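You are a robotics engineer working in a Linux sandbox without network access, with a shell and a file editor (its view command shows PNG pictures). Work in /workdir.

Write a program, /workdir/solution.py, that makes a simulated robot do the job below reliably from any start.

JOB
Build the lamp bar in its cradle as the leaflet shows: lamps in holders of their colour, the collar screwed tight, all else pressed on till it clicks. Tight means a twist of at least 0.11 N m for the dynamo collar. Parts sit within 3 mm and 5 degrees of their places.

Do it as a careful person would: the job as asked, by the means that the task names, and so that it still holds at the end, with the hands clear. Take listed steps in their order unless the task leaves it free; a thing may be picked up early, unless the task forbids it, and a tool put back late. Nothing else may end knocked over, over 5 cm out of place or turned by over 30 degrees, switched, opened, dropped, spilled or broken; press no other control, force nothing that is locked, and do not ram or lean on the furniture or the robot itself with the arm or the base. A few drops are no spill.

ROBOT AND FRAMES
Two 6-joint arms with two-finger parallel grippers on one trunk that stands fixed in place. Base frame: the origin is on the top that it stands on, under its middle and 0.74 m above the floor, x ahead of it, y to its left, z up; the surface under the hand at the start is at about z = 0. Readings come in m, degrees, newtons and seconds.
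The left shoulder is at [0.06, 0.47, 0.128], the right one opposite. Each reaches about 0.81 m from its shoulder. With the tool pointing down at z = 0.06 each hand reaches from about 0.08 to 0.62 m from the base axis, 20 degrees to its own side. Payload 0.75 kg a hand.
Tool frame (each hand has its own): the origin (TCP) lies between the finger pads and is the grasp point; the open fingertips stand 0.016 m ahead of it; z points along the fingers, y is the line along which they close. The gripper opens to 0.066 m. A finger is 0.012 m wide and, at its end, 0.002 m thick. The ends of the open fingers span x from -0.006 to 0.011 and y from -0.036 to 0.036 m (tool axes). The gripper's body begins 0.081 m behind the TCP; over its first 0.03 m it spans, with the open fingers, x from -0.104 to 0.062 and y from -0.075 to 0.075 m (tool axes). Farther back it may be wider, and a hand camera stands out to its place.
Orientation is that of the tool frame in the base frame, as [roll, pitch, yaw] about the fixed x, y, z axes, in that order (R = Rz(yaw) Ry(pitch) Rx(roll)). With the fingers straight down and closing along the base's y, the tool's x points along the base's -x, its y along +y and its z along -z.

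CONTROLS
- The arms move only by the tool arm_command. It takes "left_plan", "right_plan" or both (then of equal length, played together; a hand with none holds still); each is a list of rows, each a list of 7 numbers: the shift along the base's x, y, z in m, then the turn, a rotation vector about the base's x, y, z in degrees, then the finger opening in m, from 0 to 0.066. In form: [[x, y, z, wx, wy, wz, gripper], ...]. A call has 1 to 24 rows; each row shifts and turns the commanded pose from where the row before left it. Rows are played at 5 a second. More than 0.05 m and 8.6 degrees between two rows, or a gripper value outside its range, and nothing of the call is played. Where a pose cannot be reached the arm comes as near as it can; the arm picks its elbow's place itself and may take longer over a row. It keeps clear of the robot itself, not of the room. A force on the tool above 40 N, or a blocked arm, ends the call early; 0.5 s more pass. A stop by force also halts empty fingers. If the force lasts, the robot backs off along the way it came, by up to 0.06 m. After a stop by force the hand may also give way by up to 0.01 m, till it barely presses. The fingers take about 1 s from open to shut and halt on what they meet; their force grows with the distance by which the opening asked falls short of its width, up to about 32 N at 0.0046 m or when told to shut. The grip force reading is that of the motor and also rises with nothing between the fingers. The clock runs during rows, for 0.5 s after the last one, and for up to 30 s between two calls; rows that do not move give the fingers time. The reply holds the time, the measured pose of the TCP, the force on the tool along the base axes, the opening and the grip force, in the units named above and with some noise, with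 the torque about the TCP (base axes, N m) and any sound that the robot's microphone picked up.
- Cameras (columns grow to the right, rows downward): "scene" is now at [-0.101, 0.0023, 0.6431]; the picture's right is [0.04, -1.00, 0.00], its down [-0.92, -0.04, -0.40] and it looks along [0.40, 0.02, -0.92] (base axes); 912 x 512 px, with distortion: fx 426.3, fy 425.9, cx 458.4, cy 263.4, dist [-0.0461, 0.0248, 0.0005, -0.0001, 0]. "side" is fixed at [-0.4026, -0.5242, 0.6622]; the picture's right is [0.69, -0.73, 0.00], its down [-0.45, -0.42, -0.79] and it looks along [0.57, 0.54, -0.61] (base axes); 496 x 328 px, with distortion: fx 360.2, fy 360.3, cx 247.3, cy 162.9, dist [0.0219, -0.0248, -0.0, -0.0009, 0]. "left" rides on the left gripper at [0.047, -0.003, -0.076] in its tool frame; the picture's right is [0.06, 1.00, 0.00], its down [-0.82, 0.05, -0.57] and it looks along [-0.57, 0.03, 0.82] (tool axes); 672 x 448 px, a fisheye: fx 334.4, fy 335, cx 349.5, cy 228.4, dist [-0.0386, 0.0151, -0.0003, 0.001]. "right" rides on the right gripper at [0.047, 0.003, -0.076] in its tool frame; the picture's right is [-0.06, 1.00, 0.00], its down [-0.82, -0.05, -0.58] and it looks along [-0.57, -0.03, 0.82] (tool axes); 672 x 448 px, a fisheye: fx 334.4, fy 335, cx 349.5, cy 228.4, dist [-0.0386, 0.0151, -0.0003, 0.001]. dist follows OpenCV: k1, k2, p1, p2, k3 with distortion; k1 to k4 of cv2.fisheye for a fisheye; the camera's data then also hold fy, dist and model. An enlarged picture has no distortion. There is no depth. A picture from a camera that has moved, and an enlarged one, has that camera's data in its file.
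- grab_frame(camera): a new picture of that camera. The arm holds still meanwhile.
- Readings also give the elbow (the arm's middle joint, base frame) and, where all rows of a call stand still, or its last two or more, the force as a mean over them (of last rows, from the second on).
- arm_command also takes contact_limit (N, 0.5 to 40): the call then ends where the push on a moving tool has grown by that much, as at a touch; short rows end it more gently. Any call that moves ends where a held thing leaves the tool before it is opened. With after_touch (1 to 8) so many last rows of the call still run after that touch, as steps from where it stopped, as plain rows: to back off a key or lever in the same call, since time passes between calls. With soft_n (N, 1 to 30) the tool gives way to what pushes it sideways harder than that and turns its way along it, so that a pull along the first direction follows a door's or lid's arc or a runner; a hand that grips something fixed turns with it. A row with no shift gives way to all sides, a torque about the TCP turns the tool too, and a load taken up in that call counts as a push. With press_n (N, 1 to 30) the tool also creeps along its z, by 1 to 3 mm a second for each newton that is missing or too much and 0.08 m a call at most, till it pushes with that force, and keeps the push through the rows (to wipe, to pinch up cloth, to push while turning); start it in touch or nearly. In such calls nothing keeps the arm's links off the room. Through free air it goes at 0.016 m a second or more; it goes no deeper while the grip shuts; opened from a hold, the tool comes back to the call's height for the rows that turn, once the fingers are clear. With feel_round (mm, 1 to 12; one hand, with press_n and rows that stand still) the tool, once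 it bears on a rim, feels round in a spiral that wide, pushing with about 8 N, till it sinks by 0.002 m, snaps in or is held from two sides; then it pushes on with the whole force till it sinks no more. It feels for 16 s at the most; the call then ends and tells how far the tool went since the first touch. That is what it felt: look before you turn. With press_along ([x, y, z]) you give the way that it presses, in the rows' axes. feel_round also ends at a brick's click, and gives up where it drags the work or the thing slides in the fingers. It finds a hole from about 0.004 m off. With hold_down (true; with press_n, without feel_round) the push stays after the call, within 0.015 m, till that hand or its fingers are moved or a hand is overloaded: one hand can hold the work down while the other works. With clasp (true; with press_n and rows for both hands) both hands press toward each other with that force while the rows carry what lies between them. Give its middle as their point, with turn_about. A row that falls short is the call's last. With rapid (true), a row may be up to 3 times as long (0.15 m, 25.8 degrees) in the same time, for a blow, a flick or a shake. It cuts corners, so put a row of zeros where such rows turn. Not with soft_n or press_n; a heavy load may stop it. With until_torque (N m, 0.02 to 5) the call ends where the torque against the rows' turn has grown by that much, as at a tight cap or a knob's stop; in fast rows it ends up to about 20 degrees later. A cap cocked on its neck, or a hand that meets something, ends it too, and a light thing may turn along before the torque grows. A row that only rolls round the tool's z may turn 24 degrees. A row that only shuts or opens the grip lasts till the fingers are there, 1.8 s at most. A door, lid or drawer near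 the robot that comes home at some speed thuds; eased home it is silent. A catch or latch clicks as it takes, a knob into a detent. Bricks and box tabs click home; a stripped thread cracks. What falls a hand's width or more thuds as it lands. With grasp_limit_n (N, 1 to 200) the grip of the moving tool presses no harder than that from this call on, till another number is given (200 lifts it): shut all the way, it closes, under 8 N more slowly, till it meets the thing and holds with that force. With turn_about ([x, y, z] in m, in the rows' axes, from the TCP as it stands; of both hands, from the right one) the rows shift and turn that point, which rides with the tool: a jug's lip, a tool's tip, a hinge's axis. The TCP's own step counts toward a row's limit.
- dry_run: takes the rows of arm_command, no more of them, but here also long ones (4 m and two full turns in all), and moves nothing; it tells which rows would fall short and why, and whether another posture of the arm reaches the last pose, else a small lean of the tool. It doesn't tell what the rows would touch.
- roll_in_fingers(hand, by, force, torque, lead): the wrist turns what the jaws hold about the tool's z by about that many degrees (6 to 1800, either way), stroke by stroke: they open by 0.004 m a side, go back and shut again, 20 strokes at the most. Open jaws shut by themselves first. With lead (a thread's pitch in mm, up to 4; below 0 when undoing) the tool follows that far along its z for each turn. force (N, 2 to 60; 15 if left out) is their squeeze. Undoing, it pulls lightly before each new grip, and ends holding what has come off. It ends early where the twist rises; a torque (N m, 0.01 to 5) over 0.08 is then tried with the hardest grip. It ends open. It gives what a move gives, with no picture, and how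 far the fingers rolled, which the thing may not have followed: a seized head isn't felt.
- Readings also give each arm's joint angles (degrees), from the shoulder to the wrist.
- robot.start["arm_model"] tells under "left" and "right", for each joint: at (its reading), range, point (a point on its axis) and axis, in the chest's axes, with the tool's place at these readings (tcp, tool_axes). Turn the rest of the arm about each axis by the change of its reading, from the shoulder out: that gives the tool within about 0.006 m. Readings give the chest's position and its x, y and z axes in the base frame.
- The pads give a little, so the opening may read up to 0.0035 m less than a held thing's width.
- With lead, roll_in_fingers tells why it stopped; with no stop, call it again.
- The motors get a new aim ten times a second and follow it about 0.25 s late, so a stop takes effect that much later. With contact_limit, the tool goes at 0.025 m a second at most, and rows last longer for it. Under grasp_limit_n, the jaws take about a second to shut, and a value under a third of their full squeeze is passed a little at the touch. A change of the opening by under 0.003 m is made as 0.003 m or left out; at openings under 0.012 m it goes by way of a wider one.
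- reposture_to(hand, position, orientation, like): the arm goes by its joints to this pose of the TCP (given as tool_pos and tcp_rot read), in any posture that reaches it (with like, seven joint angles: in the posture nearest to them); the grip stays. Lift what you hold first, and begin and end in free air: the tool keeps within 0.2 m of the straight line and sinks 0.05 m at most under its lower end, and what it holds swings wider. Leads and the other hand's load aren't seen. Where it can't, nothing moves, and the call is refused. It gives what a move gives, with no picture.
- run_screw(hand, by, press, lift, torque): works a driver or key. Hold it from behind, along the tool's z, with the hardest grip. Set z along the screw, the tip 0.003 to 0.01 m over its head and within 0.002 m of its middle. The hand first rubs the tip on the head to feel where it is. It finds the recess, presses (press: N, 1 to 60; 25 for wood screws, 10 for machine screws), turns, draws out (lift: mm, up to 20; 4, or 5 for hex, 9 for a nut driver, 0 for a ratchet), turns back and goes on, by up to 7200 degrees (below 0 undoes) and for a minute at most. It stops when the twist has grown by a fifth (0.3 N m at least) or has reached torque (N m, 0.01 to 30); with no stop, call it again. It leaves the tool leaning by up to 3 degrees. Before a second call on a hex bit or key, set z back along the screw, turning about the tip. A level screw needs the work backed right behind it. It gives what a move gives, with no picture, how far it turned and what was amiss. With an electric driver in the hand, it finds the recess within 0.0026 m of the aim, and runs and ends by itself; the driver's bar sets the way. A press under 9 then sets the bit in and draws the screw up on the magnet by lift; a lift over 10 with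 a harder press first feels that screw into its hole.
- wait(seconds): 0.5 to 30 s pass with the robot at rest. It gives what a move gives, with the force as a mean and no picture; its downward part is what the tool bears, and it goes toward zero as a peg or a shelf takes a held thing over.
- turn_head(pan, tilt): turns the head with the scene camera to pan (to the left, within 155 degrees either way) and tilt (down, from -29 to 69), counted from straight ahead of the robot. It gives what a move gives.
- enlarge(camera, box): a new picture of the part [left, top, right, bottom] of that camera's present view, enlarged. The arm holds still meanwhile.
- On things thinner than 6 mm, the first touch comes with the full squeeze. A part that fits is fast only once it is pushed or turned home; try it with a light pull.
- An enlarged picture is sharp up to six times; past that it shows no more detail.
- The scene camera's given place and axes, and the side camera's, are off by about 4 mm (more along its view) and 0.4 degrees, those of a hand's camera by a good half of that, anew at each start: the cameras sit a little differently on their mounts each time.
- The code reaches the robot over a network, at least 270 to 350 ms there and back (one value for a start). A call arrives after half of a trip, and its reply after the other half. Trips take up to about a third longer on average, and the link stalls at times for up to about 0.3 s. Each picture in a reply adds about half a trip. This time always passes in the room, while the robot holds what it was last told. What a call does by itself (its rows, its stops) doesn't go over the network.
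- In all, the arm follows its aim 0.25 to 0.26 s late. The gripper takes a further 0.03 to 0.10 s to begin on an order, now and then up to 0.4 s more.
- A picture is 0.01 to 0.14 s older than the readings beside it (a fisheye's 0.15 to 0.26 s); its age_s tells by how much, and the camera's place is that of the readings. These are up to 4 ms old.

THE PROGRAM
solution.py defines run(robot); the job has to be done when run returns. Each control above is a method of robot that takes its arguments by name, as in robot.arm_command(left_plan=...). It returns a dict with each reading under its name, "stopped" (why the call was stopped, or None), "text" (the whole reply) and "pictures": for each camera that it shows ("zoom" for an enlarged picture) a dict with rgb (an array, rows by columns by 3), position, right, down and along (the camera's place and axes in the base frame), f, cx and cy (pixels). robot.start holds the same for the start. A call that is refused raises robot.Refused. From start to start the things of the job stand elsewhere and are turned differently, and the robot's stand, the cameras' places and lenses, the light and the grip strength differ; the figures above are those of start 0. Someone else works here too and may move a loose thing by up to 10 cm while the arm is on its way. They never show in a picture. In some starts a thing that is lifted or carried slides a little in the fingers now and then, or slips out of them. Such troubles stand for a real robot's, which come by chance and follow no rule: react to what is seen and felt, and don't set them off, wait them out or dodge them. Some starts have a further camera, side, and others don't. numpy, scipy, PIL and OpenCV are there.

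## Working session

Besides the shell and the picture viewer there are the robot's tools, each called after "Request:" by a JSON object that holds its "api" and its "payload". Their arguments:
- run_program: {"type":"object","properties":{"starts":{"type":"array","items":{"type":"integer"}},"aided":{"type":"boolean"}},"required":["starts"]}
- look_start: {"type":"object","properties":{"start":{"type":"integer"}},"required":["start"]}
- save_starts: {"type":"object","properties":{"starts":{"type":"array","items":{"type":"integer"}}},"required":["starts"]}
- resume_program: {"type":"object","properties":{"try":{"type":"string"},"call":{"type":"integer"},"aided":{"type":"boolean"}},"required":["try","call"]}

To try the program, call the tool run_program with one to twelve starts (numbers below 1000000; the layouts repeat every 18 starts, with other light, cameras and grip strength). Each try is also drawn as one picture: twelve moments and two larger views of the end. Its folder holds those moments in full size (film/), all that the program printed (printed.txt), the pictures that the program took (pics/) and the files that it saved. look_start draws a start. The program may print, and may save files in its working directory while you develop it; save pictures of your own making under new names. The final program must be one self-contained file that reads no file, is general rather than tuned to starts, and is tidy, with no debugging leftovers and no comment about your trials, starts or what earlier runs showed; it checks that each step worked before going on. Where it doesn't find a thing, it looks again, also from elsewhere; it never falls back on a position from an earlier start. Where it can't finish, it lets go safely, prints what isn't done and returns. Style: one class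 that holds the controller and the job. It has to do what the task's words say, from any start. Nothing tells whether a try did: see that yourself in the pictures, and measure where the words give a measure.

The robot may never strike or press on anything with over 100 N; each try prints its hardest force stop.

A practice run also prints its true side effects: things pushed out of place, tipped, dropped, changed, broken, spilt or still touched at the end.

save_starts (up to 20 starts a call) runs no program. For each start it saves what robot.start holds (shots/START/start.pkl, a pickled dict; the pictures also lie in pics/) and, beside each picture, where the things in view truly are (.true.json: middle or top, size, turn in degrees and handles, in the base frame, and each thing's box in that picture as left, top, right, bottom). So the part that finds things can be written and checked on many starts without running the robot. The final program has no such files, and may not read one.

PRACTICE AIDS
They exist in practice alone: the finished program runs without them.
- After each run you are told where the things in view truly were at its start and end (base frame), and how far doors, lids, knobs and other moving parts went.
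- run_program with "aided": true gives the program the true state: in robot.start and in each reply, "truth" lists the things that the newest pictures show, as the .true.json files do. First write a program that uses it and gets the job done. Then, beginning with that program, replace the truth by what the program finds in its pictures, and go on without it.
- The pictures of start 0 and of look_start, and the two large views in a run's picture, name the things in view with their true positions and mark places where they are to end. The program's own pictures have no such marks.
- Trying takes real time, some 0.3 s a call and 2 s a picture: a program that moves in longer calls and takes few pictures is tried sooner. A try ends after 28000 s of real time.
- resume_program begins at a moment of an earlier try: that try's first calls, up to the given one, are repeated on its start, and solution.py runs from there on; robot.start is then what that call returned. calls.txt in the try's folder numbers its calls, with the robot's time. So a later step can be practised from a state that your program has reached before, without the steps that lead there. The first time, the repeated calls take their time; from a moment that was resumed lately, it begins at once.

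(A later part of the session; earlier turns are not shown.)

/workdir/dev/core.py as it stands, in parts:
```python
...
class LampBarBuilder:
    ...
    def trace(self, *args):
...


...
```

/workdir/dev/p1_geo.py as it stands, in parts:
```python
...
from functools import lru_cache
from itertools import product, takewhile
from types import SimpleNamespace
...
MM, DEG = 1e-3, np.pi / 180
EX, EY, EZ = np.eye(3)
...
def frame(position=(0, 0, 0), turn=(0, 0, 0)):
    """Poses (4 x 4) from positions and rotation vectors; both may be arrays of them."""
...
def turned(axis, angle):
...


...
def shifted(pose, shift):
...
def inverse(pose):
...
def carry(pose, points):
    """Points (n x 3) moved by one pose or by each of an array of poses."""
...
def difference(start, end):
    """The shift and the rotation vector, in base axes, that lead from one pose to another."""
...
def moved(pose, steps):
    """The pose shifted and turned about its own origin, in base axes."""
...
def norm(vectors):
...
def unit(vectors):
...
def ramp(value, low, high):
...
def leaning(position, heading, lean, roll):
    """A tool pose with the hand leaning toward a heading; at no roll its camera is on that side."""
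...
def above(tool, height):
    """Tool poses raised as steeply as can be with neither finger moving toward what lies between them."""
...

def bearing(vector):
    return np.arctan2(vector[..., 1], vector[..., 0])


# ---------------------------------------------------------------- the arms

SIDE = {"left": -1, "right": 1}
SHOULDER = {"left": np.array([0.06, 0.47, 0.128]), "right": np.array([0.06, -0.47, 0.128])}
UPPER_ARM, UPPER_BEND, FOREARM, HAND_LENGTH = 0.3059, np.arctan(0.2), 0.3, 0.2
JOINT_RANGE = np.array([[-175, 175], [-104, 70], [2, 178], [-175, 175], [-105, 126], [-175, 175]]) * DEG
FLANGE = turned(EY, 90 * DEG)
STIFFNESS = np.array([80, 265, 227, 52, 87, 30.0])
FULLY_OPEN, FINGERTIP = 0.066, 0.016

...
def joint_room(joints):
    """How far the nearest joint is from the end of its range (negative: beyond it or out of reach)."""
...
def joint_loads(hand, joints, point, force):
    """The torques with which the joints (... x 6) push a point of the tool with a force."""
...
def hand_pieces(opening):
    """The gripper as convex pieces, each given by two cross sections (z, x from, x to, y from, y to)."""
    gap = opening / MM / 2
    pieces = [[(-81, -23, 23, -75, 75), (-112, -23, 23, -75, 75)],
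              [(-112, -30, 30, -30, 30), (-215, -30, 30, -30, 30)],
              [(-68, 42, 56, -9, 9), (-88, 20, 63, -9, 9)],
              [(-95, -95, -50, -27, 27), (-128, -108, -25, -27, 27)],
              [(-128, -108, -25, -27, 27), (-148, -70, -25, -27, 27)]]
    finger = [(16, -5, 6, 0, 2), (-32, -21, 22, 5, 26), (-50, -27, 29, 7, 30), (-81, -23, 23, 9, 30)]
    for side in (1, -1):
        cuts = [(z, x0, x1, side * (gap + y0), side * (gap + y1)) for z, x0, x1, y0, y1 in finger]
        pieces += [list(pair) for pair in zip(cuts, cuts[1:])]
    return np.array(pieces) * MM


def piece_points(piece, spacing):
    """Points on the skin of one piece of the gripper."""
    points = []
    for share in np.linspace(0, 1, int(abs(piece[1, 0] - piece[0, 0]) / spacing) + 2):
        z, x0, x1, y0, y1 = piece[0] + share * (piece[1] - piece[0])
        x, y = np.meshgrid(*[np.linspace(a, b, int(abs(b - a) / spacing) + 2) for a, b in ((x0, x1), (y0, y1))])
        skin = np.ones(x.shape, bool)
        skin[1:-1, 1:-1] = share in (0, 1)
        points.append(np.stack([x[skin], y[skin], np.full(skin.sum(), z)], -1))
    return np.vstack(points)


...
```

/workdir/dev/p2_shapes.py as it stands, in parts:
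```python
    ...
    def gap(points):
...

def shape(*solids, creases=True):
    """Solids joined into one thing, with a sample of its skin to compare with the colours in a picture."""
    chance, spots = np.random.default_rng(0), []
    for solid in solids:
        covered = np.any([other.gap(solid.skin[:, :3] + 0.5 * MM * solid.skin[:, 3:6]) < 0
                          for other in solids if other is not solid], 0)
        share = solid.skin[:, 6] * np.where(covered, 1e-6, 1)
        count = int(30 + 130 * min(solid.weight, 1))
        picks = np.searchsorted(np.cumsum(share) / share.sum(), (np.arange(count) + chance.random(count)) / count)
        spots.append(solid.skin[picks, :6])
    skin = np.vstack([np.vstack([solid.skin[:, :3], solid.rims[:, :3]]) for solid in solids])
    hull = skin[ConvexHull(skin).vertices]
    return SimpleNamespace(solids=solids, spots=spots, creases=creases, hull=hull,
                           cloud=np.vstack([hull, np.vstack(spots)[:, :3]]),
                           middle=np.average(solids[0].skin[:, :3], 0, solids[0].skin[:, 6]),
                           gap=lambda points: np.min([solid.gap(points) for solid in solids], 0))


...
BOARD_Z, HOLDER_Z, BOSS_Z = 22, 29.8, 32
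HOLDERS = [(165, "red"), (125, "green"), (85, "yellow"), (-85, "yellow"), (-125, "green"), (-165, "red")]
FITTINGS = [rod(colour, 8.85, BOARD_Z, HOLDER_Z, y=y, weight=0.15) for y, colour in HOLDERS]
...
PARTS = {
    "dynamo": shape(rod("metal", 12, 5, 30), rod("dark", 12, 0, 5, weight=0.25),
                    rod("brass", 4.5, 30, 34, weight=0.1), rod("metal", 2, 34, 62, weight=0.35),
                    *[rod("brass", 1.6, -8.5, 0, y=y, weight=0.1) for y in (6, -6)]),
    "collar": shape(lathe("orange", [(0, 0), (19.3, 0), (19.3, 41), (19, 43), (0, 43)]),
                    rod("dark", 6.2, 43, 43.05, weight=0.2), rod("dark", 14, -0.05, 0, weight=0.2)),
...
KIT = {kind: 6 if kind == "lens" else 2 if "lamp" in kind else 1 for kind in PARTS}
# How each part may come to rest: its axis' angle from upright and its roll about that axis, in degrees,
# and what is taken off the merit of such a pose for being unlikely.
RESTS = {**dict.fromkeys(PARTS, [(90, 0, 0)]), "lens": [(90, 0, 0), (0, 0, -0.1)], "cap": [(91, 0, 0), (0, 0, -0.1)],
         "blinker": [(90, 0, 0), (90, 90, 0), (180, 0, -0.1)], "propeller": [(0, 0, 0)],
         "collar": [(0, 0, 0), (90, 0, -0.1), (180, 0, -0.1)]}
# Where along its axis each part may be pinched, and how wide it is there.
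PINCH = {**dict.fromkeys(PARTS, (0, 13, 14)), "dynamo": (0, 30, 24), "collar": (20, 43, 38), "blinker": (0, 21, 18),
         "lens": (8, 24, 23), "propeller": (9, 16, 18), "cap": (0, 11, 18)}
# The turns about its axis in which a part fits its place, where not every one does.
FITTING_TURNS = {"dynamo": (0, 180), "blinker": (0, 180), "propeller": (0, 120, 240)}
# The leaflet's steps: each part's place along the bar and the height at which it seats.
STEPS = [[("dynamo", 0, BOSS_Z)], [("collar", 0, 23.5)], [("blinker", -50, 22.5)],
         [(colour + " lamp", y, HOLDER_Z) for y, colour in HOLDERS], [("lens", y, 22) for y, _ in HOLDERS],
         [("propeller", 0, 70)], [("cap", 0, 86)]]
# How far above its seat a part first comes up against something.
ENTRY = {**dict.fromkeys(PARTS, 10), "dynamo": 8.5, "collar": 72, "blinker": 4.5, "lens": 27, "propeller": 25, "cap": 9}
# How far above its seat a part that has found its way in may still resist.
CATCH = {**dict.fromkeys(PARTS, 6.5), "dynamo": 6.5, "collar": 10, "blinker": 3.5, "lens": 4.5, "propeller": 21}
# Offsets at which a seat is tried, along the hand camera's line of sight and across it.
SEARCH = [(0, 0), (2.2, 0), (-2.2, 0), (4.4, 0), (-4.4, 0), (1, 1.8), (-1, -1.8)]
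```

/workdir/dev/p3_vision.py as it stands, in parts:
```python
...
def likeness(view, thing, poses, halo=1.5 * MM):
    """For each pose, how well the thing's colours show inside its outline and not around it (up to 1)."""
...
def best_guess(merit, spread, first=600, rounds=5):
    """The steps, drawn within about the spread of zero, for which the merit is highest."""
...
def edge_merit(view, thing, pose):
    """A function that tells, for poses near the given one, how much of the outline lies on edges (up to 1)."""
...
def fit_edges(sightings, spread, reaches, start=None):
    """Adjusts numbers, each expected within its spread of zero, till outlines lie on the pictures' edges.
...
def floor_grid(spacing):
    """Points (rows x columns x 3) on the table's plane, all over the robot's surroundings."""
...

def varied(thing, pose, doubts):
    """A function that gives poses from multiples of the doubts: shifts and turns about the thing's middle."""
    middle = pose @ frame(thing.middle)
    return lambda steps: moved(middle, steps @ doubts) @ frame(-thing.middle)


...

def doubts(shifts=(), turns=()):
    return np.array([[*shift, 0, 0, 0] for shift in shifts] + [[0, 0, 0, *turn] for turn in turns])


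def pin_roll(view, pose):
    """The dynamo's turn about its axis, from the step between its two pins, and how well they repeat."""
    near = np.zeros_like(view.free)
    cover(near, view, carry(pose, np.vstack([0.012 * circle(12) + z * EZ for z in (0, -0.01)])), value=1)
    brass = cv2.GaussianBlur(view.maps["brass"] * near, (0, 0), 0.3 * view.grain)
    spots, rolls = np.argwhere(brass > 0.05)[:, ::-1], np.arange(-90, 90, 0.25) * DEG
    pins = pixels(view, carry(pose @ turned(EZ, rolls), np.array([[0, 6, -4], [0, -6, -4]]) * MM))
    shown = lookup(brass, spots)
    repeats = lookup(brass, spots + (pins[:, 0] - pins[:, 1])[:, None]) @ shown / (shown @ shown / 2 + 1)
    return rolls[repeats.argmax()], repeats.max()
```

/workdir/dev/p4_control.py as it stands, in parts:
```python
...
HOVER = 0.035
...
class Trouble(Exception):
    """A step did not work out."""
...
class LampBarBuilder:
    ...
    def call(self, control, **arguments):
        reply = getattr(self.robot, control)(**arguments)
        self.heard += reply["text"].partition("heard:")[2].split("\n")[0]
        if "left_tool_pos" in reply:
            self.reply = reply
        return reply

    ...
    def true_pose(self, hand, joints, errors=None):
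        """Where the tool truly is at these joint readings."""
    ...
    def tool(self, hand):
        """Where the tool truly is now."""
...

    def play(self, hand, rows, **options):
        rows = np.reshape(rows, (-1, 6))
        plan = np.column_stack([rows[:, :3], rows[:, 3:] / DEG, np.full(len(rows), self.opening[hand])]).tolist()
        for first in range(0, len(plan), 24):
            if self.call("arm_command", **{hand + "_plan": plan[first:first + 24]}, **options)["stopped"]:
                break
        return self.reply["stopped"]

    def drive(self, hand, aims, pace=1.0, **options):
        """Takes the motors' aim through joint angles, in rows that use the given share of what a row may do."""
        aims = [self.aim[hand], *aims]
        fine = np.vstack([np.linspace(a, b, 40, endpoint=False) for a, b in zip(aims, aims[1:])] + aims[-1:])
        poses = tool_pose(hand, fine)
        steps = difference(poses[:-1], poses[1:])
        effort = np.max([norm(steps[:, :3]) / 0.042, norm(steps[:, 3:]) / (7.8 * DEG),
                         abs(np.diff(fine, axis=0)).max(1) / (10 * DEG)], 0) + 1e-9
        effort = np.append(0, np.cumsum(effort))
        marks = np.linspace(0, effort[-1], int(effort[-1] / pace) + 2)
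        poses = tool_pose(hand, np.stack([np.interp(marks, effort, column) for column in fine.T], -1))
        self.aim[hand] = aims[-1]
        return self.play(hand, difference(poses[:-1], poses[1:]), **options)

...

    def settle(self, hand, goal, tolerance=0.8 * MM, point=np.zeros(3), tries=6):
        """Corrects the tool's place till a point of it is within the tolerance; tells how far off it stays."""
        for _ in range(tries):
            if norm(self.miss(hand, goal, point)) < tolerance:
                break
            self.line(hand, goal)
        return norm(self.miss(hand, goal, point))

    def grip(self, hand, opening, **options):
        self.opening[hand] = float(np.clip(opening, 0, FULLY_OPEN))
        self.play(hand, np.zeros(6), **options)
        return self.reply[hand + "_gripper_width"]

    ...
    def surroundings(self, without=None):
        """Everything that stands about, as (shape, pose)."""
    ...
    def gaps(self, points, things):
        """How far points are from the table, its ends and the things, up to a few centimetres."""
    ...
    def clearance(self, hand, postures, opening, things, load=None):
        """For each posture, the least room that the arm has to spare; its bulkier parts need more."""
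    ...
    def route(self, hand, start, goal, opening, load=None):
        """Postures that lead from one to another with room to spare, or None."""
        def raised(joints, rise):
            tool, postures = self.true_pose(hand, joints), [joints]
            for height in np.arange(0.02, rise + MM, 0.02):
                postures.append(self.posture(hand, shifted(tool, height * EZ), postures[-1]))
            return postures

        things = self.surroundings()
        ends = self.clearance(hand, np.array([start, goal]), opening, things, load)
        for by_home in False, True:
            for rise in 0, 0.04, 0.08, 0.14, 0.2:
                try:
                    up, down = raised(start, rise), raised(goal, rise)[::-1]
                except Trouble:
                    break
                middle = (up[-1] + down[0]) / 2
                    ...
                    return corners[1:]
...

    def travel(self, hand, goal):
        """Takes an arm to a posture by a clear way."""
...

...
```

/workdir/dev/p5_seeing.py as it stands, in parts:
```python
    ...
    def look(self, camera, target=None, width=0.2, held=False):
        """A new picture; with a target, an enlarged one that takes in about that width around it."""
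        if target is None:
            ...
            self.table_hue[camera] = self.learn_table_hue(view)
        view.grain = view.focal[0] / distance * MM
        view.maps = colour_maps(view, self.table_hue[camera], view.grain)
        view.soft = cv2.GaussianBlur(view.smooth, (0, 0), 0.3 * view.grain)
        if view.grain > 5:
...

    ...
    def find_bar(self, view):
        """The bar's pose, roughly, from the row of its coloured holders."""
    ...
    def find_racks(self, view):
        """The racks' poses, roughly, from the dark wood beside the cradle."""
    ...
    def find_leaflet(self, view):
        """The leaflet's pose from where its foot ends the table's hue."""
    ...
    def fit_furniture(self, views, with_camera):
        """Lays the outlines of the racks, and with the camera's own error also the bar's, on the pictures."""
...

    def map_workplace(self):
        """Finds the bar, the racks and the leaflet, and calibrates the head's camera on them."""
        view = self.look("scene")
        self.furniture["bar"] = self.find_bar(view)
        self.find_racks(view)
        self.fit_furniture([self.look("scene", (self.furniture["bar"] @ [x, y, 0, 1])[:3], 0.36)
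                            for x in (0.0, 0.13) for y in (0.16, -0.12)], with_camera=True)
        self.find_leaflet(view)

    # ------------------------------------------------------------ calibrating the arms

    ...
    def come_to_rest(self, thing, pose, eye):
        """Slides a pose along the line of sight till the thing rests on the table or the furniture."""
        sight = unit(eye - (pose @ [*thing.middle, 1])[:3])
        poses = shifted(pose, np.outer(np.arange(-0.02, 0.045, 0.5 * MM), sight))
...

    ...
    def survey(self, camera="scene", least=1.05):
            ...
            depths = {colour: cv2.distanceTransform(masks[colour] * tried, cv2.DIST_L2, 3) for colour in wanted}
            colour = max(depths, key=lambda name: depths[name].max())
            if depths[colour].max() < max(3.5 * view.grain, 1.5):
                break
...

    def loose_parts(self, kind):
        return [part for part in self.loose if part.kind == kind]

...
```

```bash
cd /workdir/dev; python - <<'EOF'
s=open('p1_geo.py').read()
s=s.replace("finger = [(16, -5, 6, 0, 2), (-32, -21, 22, 5, 26),","finger = [(16, -4, 9, 0, 2), (-32, -21, 23, 5, 26),")
s=s.replace('''def bearing(vector):
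    return np.arctan2(vector[..., 1], vector[..., 0])
''','''def bearing(vector):
    return np.arctan2(vector[..., 1], vector[..., 0])


def tilt_of(pose):
    return np.arctan2(norm(pose[:2, 2]), pose[2, 2])


def middle_of(thing, pose):
    return carry(pose, thing.middle[None])[..., 0, :]
''')
s=s.replace('''def piece_points(piece, spacing):''','''def inside_hand(points, opening):
    """Which points, given in the tool's frame, lie within the gripper."""
    first, second = np.swapaxes(hand_pieces(opening), 0, 1)
    x, y, z = np.moveaxis(points[..., None, :], -1, 0)
    share = (z - first[:, 0]) / (second[:, 0] - first[:, 0])
    _, x0, x1, y0, y1 = np.moveaxis(first + share[..., None] * (second - first), -1, 0)
    return ((share > 0) & (share < 1) & (x > x0) & (x < x1) & ((y - y0) * (y - y1) < 0)).any(-1)


def piece_points(piece, spacing):''')
open('p1_geo.py','w').write(s)

s=open('p2_shapes.py').read()
s=s.replace('''def shape(*solids''','''def shrunk(thing, by):
    return SimpleNamespace(hull=thing.hull, gap=lambda points: thing.gap(points) + by)


def shape(*solids''')
s=s.replace('''HOLDERS = [(165, "red"), (125, "green"), (85, "yellow"), (-85, "yellow"), (-125, "green"), (-165, "red")]''',
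'''HOLDERS = [(85, "yellow"), (125, "green"), (165, "red"), (-85, "yellow"), (-125, "green"), (-165, "red")]''')
a=s.index("# How each part may come to rest")
s=s[:a]+'''# How each part may come to rest: its axis' angle from upright and its roll about that axis, in degrees,
# and what is taken off the merit of such a pose for being unlikely.
RESTS = {**dict.fromkeys(PARTS, [(90, 0, 0), (0, 0, -0.12)]), "dynamo": [(90, 0, 0)], "propeller": [(0, 0, 0)],
         "blinker": [(90, 0, 0), (90, 90, 0), (180, 0, -0.1)], "collar": [(0, 0, 0), (90, 0, -0.1), (180, 0, -0.1)]}
STANDING = ("collar", "propeller")
# Where along its axis each part may be pinched, and how wide it is there.
PINCH = {**dict.fromkeys(PARTS, (0, 13, 14)), "dynamo": (0, 30, 24), "collar": (20, 43, 38), "blinker": (0, 21, 18),
         "lens": (6, 25, 24), "propeller": (9, 16, 18), "cap": (0, 11, 18)}
# The turns about its axis in which a part fits its place, where not every one does.
FITTING_TURNS = {"dynamo": (0, 180), "blinker": (0, 180), "propeller": (0, 120, 240)}
# The leaflet's steps: each part's place along the bar and the height at which it seats.
STEPS = [[("dynamo", 0, 32.5)], [("collar", 0, 23.5)], [("blinker", -50, BOARD_Z)],
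         [(colour + " lamp", y, HOLDER_Z) for y, colour in HOLDERS], [("lens", y, BOARD_Z) for y, _ in HOLDERS],
         [("propeller", 0, 68.5)], [("cap", 0, 85)]]
# The heights above its seat at which a part is lined up, each a little short of something it has to get past.
STAGES = {**dict.fromkeys(PARTS, [14]), "dynamo": [11.5], "collar": [74, 55, 44, 30, 16], "blinker": [8],
          "lens": [30, 11], "propeller": [29], "cap": [13]}
# How far above its seat a part that has found its way in may still resist.
CATCH = {**dict.fromkeys(PARTS, 7), "dynamo": 6, "collar": 10, "blinker": 2.7, "lens": 5, "propeller": 21, "cap": 5}
# Offsets at which a seat is tried, along the hand camera's line of sight and across it.
SEARCH = [(0, 0), (0, 0), (1.8, 0), (-1.8, 0), (0, 1.4), (0, -1.4)]
'''
open('p2_shapes.py','w').write(s)

s=open('p3_vision.py').read()
a=s.index("def varied"); b=s.index("def pin_roll(")
s=s[:a]+'''def doubts(shifts=(), turns=()):
    return np.array([[*shift, 0, 0, 0] for shift in shifts] + [[0, 0, 0, *turn] for turn in turns])


def varied(thing, pose, ways):
    """A function that gives poses from multiples of doubts: shifts and turns about the thing's middle."""
    middle = pose @ frame(thing.middle)
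    return lambda steps: moved(middle, steps @ ways) @ frame(-thing.middle)


def lay_on_edges(views, thing, pose, ways, reaches, start=None):
    """The pose, within the doubts, at which a thing's outline lies on edges; and the share of it that does.

    Each view may show the thing displaced by about its slack.
    """
    def sightings(steps):
        return [(view, inverse(view.pose) @ shifted(posed(steps[:len(ways)]), step * view.slack), thing)
                for view, step in zip(views, steps[len(ways):])]

    posed = varied(thing, pose, ways)
    start = np.append(np.zeros(len(ways)) if start is None else start, np.zeros(len(views)))
    steps, _, share = fit_edges(sightings, np.ones(len(start)), reaches, start)
    return posed(steps[:len(ways)]), share - 0.004 * steps @ steps


def merit_in(views, thing, pose):
    """A function that tells, for poses near the given one, how well colours and edges fit (up to 2 a view)."""
    on_edges = [edge_merit(view, thing, pose) for view in views]
    return lambda poses: sum(likeness(view, thing, poses) + merit(poses) for view, merit in zip(views, on_edges))


def locate(views, thing, pose, ways, tries=600):
    """A thing's pose within the doubts, and its merit."""
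    posed, merit = varied(thing, pose, ways), merit_in(views, thing, pose)
    steps = best_guess(lambda steps: merit(posed(steps)), np.ones(len(ways)), tries)[0]
    pose = lay_on_edges(views, thing, pose, ways, (4, 3, 2), steps)[0]
    return pose, merit_in(views, thing, pose)(pose) - 0.004 * steps @ steps


def locate_held(views, kind, pose, tool):
    """The pose of a part that is pinched about where it was, or else has slid or swung between the fingers."""
    thing, (x, y, z) = PARTS[kind], tool[:3, :3].T
    spin = [3 * DEG * pose[:3, 2]] * (kind == "propeller")

    def play(slide, swing):
        return doubts([slide * x, 0.5 * MM * y, slide * z], [swing * y, 0.7 * DEG * x, 0.7 * DEG * z] + spin)

    options = []
    for slide, swing, spread in [(2, 0, 1.5)] + [(4, swing, 5) for swing in (0, -12, 12, -26, 26)]:
        found = varied(thing, pose, doubts(turns=[y]))(np.array([swing * DEG]))
        found = locate(views, thing, found, play(slide * MM, spread * DEG))[0]
        found, share = lay_on_edges(views, thing, found, play(1.5 * MM, spread * DEG), (5, 4, 3, 2, 2))
        change = difference(pose @ frame(thing.middle), found @ frame(thing.middle))
        unlikely = 0.008 * norm(change[:3]) / MM + 0.005 * norm(change[3:]) / DEG
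        options.append((share + 0.3 * merit_in(views, thing, found)(found) - unlikely, found))
    return max(options, key=lambda option: option[0])[1]


'''+s[b:]
open('p3_vision.py','w').write(s)

s=open('p4_control.py').read()
s=s.replace('''        reply = getattr(self.robot, control)(**arguments)
''','''        try:
            reply = getattr(self.robot, control)(**arguments)
        except self.robot.Refused as refusal:
            raise Trouble(f"{control} was refused: {refusal}") from refusal
''')
s=s.replace('''        self.aim[hand] = aims[-1]
        return self.play(hand, difference(poses[:-1], poses[1:]), **options)''','''        self.aim[hand] = aims[-1]
        return self.play(hand, np.vstack([difference(poses[:-1], poses[1:]), np.zeros((int(2 * pace), 6))]))''')
s=s.replace("def drive(self, hand, aims, pace=1.0, **options):","def drive(self, hand, aims, pace=1.0):")
s=s.replace('''    def play(self, hand, rows, **options):''','''    def play(self, hand, rows):''').replace('''plan[first:first + 24]}, **options)''','''plan[first:first + 24]})''')
s=s.replace('''    def grip(self, hand, opening, **options):''','''    def grip(self, hand, opening):''').replace("self.play(hand, np.zeros(6), **options)","self.play(hand, np.zeros(6))")
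a=s.index("    def settle("); b=s.index("    def grip(")
s=s[:a]+s[b:]
a=s.index("        things = self.surroundings()\n        ends"); b=s.index("    def travel(")
s=s[:a]+'''        things, tightest, best = self.surroundings(), -3 * MM, None
        ends = self.clearance(hand, np.array([start, goal]), opening, things, load)
        for homeward, rise in product([[], [1, 2], range(6)], [0, 0.04, 0.08, 0.14, 0.2]):
            try:
                up, down = raised(start, rise), raised(goal, rise)[::-1]
            except Trouble:
                continue
            corners = up + [np.where(np.isin(range(6), homeward), self.PARKED, (up[-1] + down[0]) / 2)] + down
            path = np.vstack([np.linspace(a, b, int(abs(b - a).max() / (3 * DEG)) + 1, endpoint=False)
                              for a, b in zip(corners, corners[1:])] + [goal])
            if joint_room(path).min() < min(0, joint_room(start)):
                continue
            away = norm(self.true_pose(hand, path)[:, None, :3, 3] - self.true_pose(hand, path[[0, -1]])[:, :3, 3])
            wanted = np.minimum(0.02, (ends - 2 * MM + 0.2 * away).min(1))
            room = self.clearance(hand, path, opening, things, load)
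            if (room > wanted).all():
                return corners[1:]
            spare = (room - np.minimum(wanted, wanted / 4)).min()
            if spare > tightest:
                tightest, best = spare, corners[1:]
        return best

'''+s[b:]
s=s.replace('''"""Postures that lead from one to another with room to spare, or None."""''','''"""Postures that lead from one to another with room to spare, or else barely clear; or None."""''')
open('p4_control.py','w').write(s)

s=open('p5_seeing.py').read()
s=s.replace('''        view.grain = view.focal[0] / distance * MM
''','''        view.grain = view.focal[0] / distance * MM
        view.slack = 2 * MM * (view.pose[:3, 2] if target is None else unit(target - view.pose[:3, 3]))
''')
s=s.replace('''        """A new picture; with a target, an enlarged one that takes in about that width around it."""''','''        """A new picture; with a target, which may be held, an enlarged one of about that width around it."""''')
s=s.replace("sight = unit(eye - (pose @ [*thing.middle, 1])[:3])","sight = unit(eye - middle_of(thing, pose))")
s=s.replace('''            colour = max(depths, key=lambda name: depths[name].max())
            if depths[colour].max() < max(3.5 * view.grain, 1.5):''','''            colour = max(depths, key=lambda name: depths[name].max(), default=None)
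            if not colour or depths[colour].max() < max(3.5 * view.grain, 1.5):''')
s=s.replace('''    def map_workplace(self):
        """Finds the bar, the racks and the leaflet, and calibrates the head's camera on them."""
        view = self.look("scene")
        self.furniture["bar"] = self.find_bar(view)
        self.find_racks(view)
        self.fit_furniture([self.look("scene", (self.furniture["bar"] @ [x, y, 0, 1])[:3], 0.36)
                            for x in (0.0, 0.13) for y in (0.16, -0.12)], with_camera=True)
        self.find_leaflet(view)
''','''    def map_workplace(self):
        """Finds the racks and the leaflet; at first also the bar, and calibrates the head's camera on them."""
        view, first = self.look("scene"), not self.furniture
        if first:
            self.furniture["bar"] = self.find_bar(view)
        self.find_racks(view)
        self.fit_furniture([self.look("scene", (self.furniture["bar"] @ [x, y, 0, 1])[:3], 0.36)
                            for x in (0.0, 0.13) for y in (0.16, -0.12)], with_camera=first)
        self.find_leaflet(view)
''')
s=s.replace('''    def loose_parts(self, kind):''','''    def look_in_seat(self, kind, seat):
        """The pose and merit of the part that best explains what stands in a seat, at whatever height."""
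        view = self.look("scene", seat[:3, 3] + 0.025 * EZ)
        ways = doubts([0.6 * MM * EX, 0.6 * MM * EY, 3 * MM * EZ], [3 * DEG * EX, 3 * DEG * EY])
        pose, merit = max((locate([view], PARTS[kind], shifted(seat, height * MM * EZ), ways)
                           for height in np.arange(1, STAGES[kind][-1], 5)), key=lambda found: found[1])
        self.trace("inseat", view, kind, pose, seat, merit)
        return pose, merit

    def loose_parts(self, kind):''')
open('p5_seeing.py','w').write(s)
EOF
cat > p6_plan.py <<'EOF'
    # ------------------------------------------------------------ planning

    @staticmethod
    def pinch_width(kind, grasp):
        if abs(grasp[2, 1]) > 0.7:
            return np.ptp(PARTS[kind].hull[:, 2])
        return (13.5 if kind == "blinker" and abs(grasp[0, 1]) > 0.7 else PINCH[kind][2]) * MM

    @staticmethod
    def approaches(kind, pose, to_fit):
        """How a hand may be turned to a part, in the part's frame, as (cost, heading, lean, roll)."""
        up = pose[2, :3]
        if abs(up[2]) < 0.7:
            headings = bearing(up) + np.array([0, -15, 15] + [-30, 30] * (not to_fit)) * DEG
            leans = [40, 45, 52, 60, 75, 90, 105, 120, 135]
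        else:
            headings, leans = np.arange(12) * 30 * DEG, [0, 25, 45] if up[2] > 0 else [180, 155, 135]
        sides = np.unique(np.round(headings / (90 * DEG)) % 4) * 90 * DEG if kind == "blinker" else headings
        ways = [(0, heading, lean * DEG, 0) for heading, lean in product(sides, leans)
                if not to_fit or lean <= (0 if kind == "collar" else 60)]
        if abs(up[2]) < 0.7 and not to_fit and kind != "dynamo":
            ways += [(1.5, heading, 90 * DEG, 90 * DEG) for heading in headings]
        return ways

    def grasps(self, kind, pose, things, to_fit):
        """Ways to pinch a part where it rests, across or end to end, as (cost, the tool's pose in its frame)."""
        low, high, _ = np.array(PINCH[kind]) * MM
        ends, axis = PARTS[kind].hull[:, 2], np.outer(np.arange(low + MM / 2, high, MM), EZ)
        found = []
        for own, heading, lean, endwise in self.approaches(kind, pose, to_fit):
            heights = [(ends.min() + ends.max()) / 2] if endwise else np.arange(low + MM, high + 6 * MM, MM)
            heights, depths = np.meshgrid(heights, np.arange(0, 0.021, MM))
            grasps = (frame(np.outer(heights, EZ)) @ leaning((0, 0, 0), heading, lean, endwise)
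                      @ frame(np.outer(depths - FINGERTIP, EZ)))
            width = self.pinch_width(kind, grasps[0])
            for roll in 0, np.pi:
                tools = grasps @ turned(EZ, roll) @ frame(-PAD_MIDDLE * EX)
                x, _, z = np.moveaxis(carry(inverse(tools), axis) - PAD_MIDDLE * EX, -1, 0)
                pad = ramp(np.minimum(FINGERTIP - z, 5 * MM + 0.32 * (FINGERTIP - z) - abs(x)), 0, 2.5 * MM).sum(1)
                tips = carry(tools, np.array(list(product((-4, 9), (-1, 1), [1]))) * [MM, width / 2, FINGERTIP])
                room = self.gaps(carry(pose, tips), things).min(1)
                foot = tips[..., 2].min(1) - low if to_fit else np.ones(len(tips))
                cost = (4 / (pad + 0.1) + 0.3 * (1 - ramp(room, 0, 2.5 * MM)) + 20 * abs(depths.ravel() - 0.007)
                        + 0.4 * (1 - ramp(foot, 0, 4 * MM)))
                cost[(room < MM) | (foot < 1.5 * MM) | (pad < 2)] = np.inf
                if np.isfinite(cost).any():
                    found.append((own + cost.min() + 2 * abs((pose @ tools[0])[2, 1]), tools[cost.argmin()]))
        return found

    def reach(self, hand, tools, openings, things, margin=0.3 * MM, press=False):
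        """For tool poses that are come at from above: the cost (inf if not possible) and posture of each."""
        postures = self.postures(hand, tools)
        hover = self.postures(hand, above(tools, HOVER))
        room = np.minimum(joint_room(postures), joint_room(hover))
        postures = np.nan_to_num(postures)
        cost = (2 * (1 - ramp(room, 2 * DEG, 15 * DEG)) + 0.6 * (1 - ramp(abs(postures[..., 4]), 5 * DEG, 25 * DEG))
                + 0.15 * norm(postures[..., [3, 5]]) + 1.5 * (1 - ramp(postures[..., 2], 25 * DEG, 70 * DEG)))
        if press:
            cost += 60 * norm(joint_loads(hand, postures, np.zeros(3), -EZ) / STIFFNESS)
        cost[(room < 3 * DEG) | (abs(np.nan_to_num(hover) - postures).max(-1) > 40 * DEG)] = np.inf
        postures, cost = postures[np.arange(len(cost)), cost.argmin(1)], cost.min(1)
        fine = np.isfinite(cost)
        if fine.any():
            spare = np.min([self.clearance(hand, postures[fine], opening, things) for opening in openings], 0)
            raised = self.clearance(hand, self.postures_near(hand, above(tools[fine], 4 * MM), postures[fine]),
                                    max(openings), things)
            cost[fine] += np.where(spare > margin, 2 * (1 - ramp(raised, 0, 4.5 * MM)), np.inf)
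        return cost, postures

    def postures_near(self, hand, tools, like):
        options = self.postures(hand, tools)
        return options[np.arange(len(like)), np.nan_to_num(norm(options - like[:, None]), nan=99).argmin(1)]

    def picks(self, kind, pose, things, to_fit):
        """Ways to pick a part up, the best first."""
        found, by_width = [], {}
        for own, grasp in self.grasps(kind, pose, things, to_fit):
            by_width.setdefault(self.pinch_width(kind, grasp), []).append((own, grasp))
        for hand, (width, grasps) in product(SIDE, by_width.items()):
            for extra, penalty in (0.016, 0), (0.009, 0.4), (0.005, 1.2):
                if not grasps:
                    break
                tools = pose @ np.array([grasp for _, grasp in grasps])
                costs, postures = self.reach(hand, tools, (width, width + extra), things)
                found += [SimpleNamespace(cost=cost + own + penalty + self.restlessness * self.chance.random(),
                                          hand=hand, grasp=grasp, posture=posture, opening=width + extra, rest=None)
                          for cost, posture, (own, grasp) in zip(costs, postures, grasps) if np.isfinite(cost)]
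                grasps = [grasp for grasp, cost in zip(grasps, costs) if cost > 1]
        return sorted(found, key=lambda pick: pick.cost)

    def best_fit(self, kind, hand, grasp, seat, things, margin=1.3 * MM):
        """The best way to bring a part so held to its seat, in the head's view: (cost, its pose there, posture)."""
        turns = np.array(FITTING_TURNS.get(kind, range(0, 360, 15))) * DEG
        poses, width = seat @ turned(EZ, turns), self.pinch_width(kind, grasp)
        costs, postures = self.reach(hand, poses @ grasp, (width + 0.009,), things, margin, press=True)
        spots, eye = carry(seat, PARTS[kind].spots[0][::8, :3]), self.wide["scene"].pose[:3, 3]
        rays = spots[:, None] + unit(eye - spots)[:, None] * np.geomspace(0.003, 0.25, 24)[:, None]
        for k in np.flatnonzero(np.isfinite(costs)):
            hidden = inside_hand(carry(inverse(poses[k] @ grasp), rays), width).any(1).mean()
            costs[k] += 1.5 * ramp(hidden, 0.4, 0.85) * (kind != "collar")
        return costs.min(), poses[costs.argmin()], postures[costs.argmin()]

    def plan_direct(self, kind, pose, seat, things):
        """The best pick from which a part can go straight to its seat, or None."""
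        best = None
        for pick in self.picks(kind, pose, things, to_fit=True):
            if best and pick.cost > best.cost - 0.2:
                break
            camera_on_top = pick.grasp[2, 0] > 0.1
            pick.cost += self.best_fit(kind, pick.hand, pick.grasp, seat, things)[0] + 0.3 * camera_on_top
            if np.isfinite(pick.cost) and (best is None or pick.cost < best.cost):
                best = pick
        return best

    def free_spots(self, hand, things):
        """A few places on the table, with room around them, where a hand works well."""
        grid = floor_grid(0.02).reshape(-1, 3)
        inside = carry(inverse(self.furniture["bar"]), grid)
        grid = grid[(abs(inside[:, 1]) < 0.36) & (inside[:, 0] > -0.2) & (inside[:, 0] < 0.17)]
        room = np.min([thing.gap(carry(inverse(pose), grid + 5 * MM * EZ)) for thing, pose in things], 0)
        cost = (abs(norm(grid[:, :2] - SHOULDER[hand][:2]) - 0.38) + 0.5 * norm(grid - self.furniture["bar"][:3, 3])
                - 4 * np.minimum(room, 0.065))
        spots = []
        for spot in grid[room > 0.03][np.argsort(cost[room > 0.03])]:
            if len(spots) < 4 and all(norm(spot - other) > 0.07 for other in spots):
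                spots.append(spot)
        return spots

    @staticmethod
    def rests(kind, grasp, spot, tilt, hand):
        """Poses in which a part so held may be put down at a spot; a lying one has its top toward a shoulder."""
        thing = PARTS[kind]
        rolled = turned(EY, tilt) @ turned(EZ, np.arange(0, 360, 90 if kind == "blinker" else 5) * DEG)
        heights = (rolled @ grasp)[:, 2]
        upright = rolled[np.argmin(3 * abs(heights[:, 1]) + heights[:, 2]) if tilt else 0] @ frame(-thing.middle)
        headings = bearing(SHOULDER[hand] - spot) + np.array([0, -30, 30] if tilt else range(0, 360, 45)) * DEG
        return shifted(turned(EZ, headings) @ upright, spot - carry(upright, thing.hull)[:, 2].min() * EZ)

    def put_downs(self, kind, pick, spots, tilt, things):
        """The pick, once for each pose in which it can put its part down at one of the spots."""
        rests = [(rest, (k, hand, turn)) for k, spot in enumerate(spots) for hand in SIDE
                 if 0.25 < norm(spot - SHOULDER[hand]) < 0.6
                 for turn, rest in enumerate(self.rests(kind, pick.grasp, spot, tilt, hand))]
        if not rests:
            return []
        tools = shifted(np.array([rest for rest, _ in rests]), 2 * MM * EZ) @ pick.grasp
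        costs, postures = self.reach(pick.hand, tools, (self.pinch_width(kind, pick.grasp) + 0.01,), things)
        return [SimpleNamespace(**{**vars(pick), "cost": pick.cost + cost, "rest": rest, "rest_posture": posture,
                                   "where": where if tilt else where[0]})
                for (rest, where), cost, posture in zip(rests, costs, postures)
                if np.isfinite(cost) and self.gaps(carry(rest, PARTS[kind].cloud) + 2 * MM * EZ, things).min() > 0]

    def yet_to_come(self, kind):
        """The parts, as (shape, pose), that are not fitted now but may be by the time that one of a kind is."""
        last = max(k for k, step in enumerate(STEPS) if any(other == kind for other, _, _ in step))
        return [(PARTS[other], self.seat(y, z)) for step in STEPS[:last + (KIT[kind] > 1)] for other, y, z in step]

    def plan_move(self, kind, pose, seat, things, limit=np.inf):
        """The best pick, with a pose to put the part down in from which it is easy to fit; or None."""
        picks = self.picks(kind, pose, things, to_fit=False)
        spots = [spot for hand in SIDE for spot in self.free_spots(hand, things)]
        for tilt in [0, 90 * DEG] if kind in STANDING else [90 * DEG]:
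            options = [option for hand in SIDE for pick in [pick for pick in picks if pick.hand == hand][:8]
                       for option in self.put_downs(kind, pick, spots, tilt, things)]
            options.sort(key=lambda option: option.cost)
            best, tried = None, set()
            for option in options:
                if option.where not in tried and option.cost + 1 < (best.cost if best else limit):
                    tried.add(option.where)
                    onward = self.plan_direct(kind, option.rest, seat, things)
                    option.cost += 0.5 + (onward.cost if onward else 20 + norm(option.rest[:3, 3] - seat[:3, 3]))
                    if option.cost < (best.cost if best else limit):
                        best = option
            if best:
                return best
        return None

    def choose(self, kind, seat):
        """The part to handle next for a seat, and how: straight to the seat, or to a better place first.

        Where nothing can be taken clear of everything, the fingers may nudge what is next to it.
        """
        parts = sorted(self.loose_parts(kind), key=lambda part: part.failures + norm(part.pose[:3, 3] - seat[:3, 3]))
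        for nudging in 0, 2 * MM, 4 * MM, 8 * MM:
            best, chosen = np.inf, None
            for direct, part in product([True, False], parts):
                if best < part.failures + (1.3 if direct else 2.6):
                    continue
                things = [(shrunk(thing, nudging), pose) for thing, pose in self.surroundings(without=part)]
                pick = (self.plan_direct(kind, part.pose, seat, things) if direct
                        else self.plan_move(kind, part.pose, seat, things, best - part.failures))
                if pick and pick.cost + part.failures < best:
                    best, chosen = pick.cost + part.failures, (part, pick)
            if chosen:
                return chosen
        raise Trouble(f"no way to take a {kind}")

    def seat(self, y, z):
        return self.furniture["bar"] @ frame((0, y * MM, z * MM))

EOF
sed -i 's/^FULLY_OPEN, FINGERTIP = 0.066, 0.016/FULLY_OPEN, FINGERTIP, PAD_MIDDLE = 0.066, 0.016, 0.0025/' p1_geo.py
sed -i 's/^from itertools import product, takewhile/from itertools import product/' p1_geo.py; cat build.sh
```

```text
cd /workdir/dev; cat p[0-9]_*.py > core.py
```

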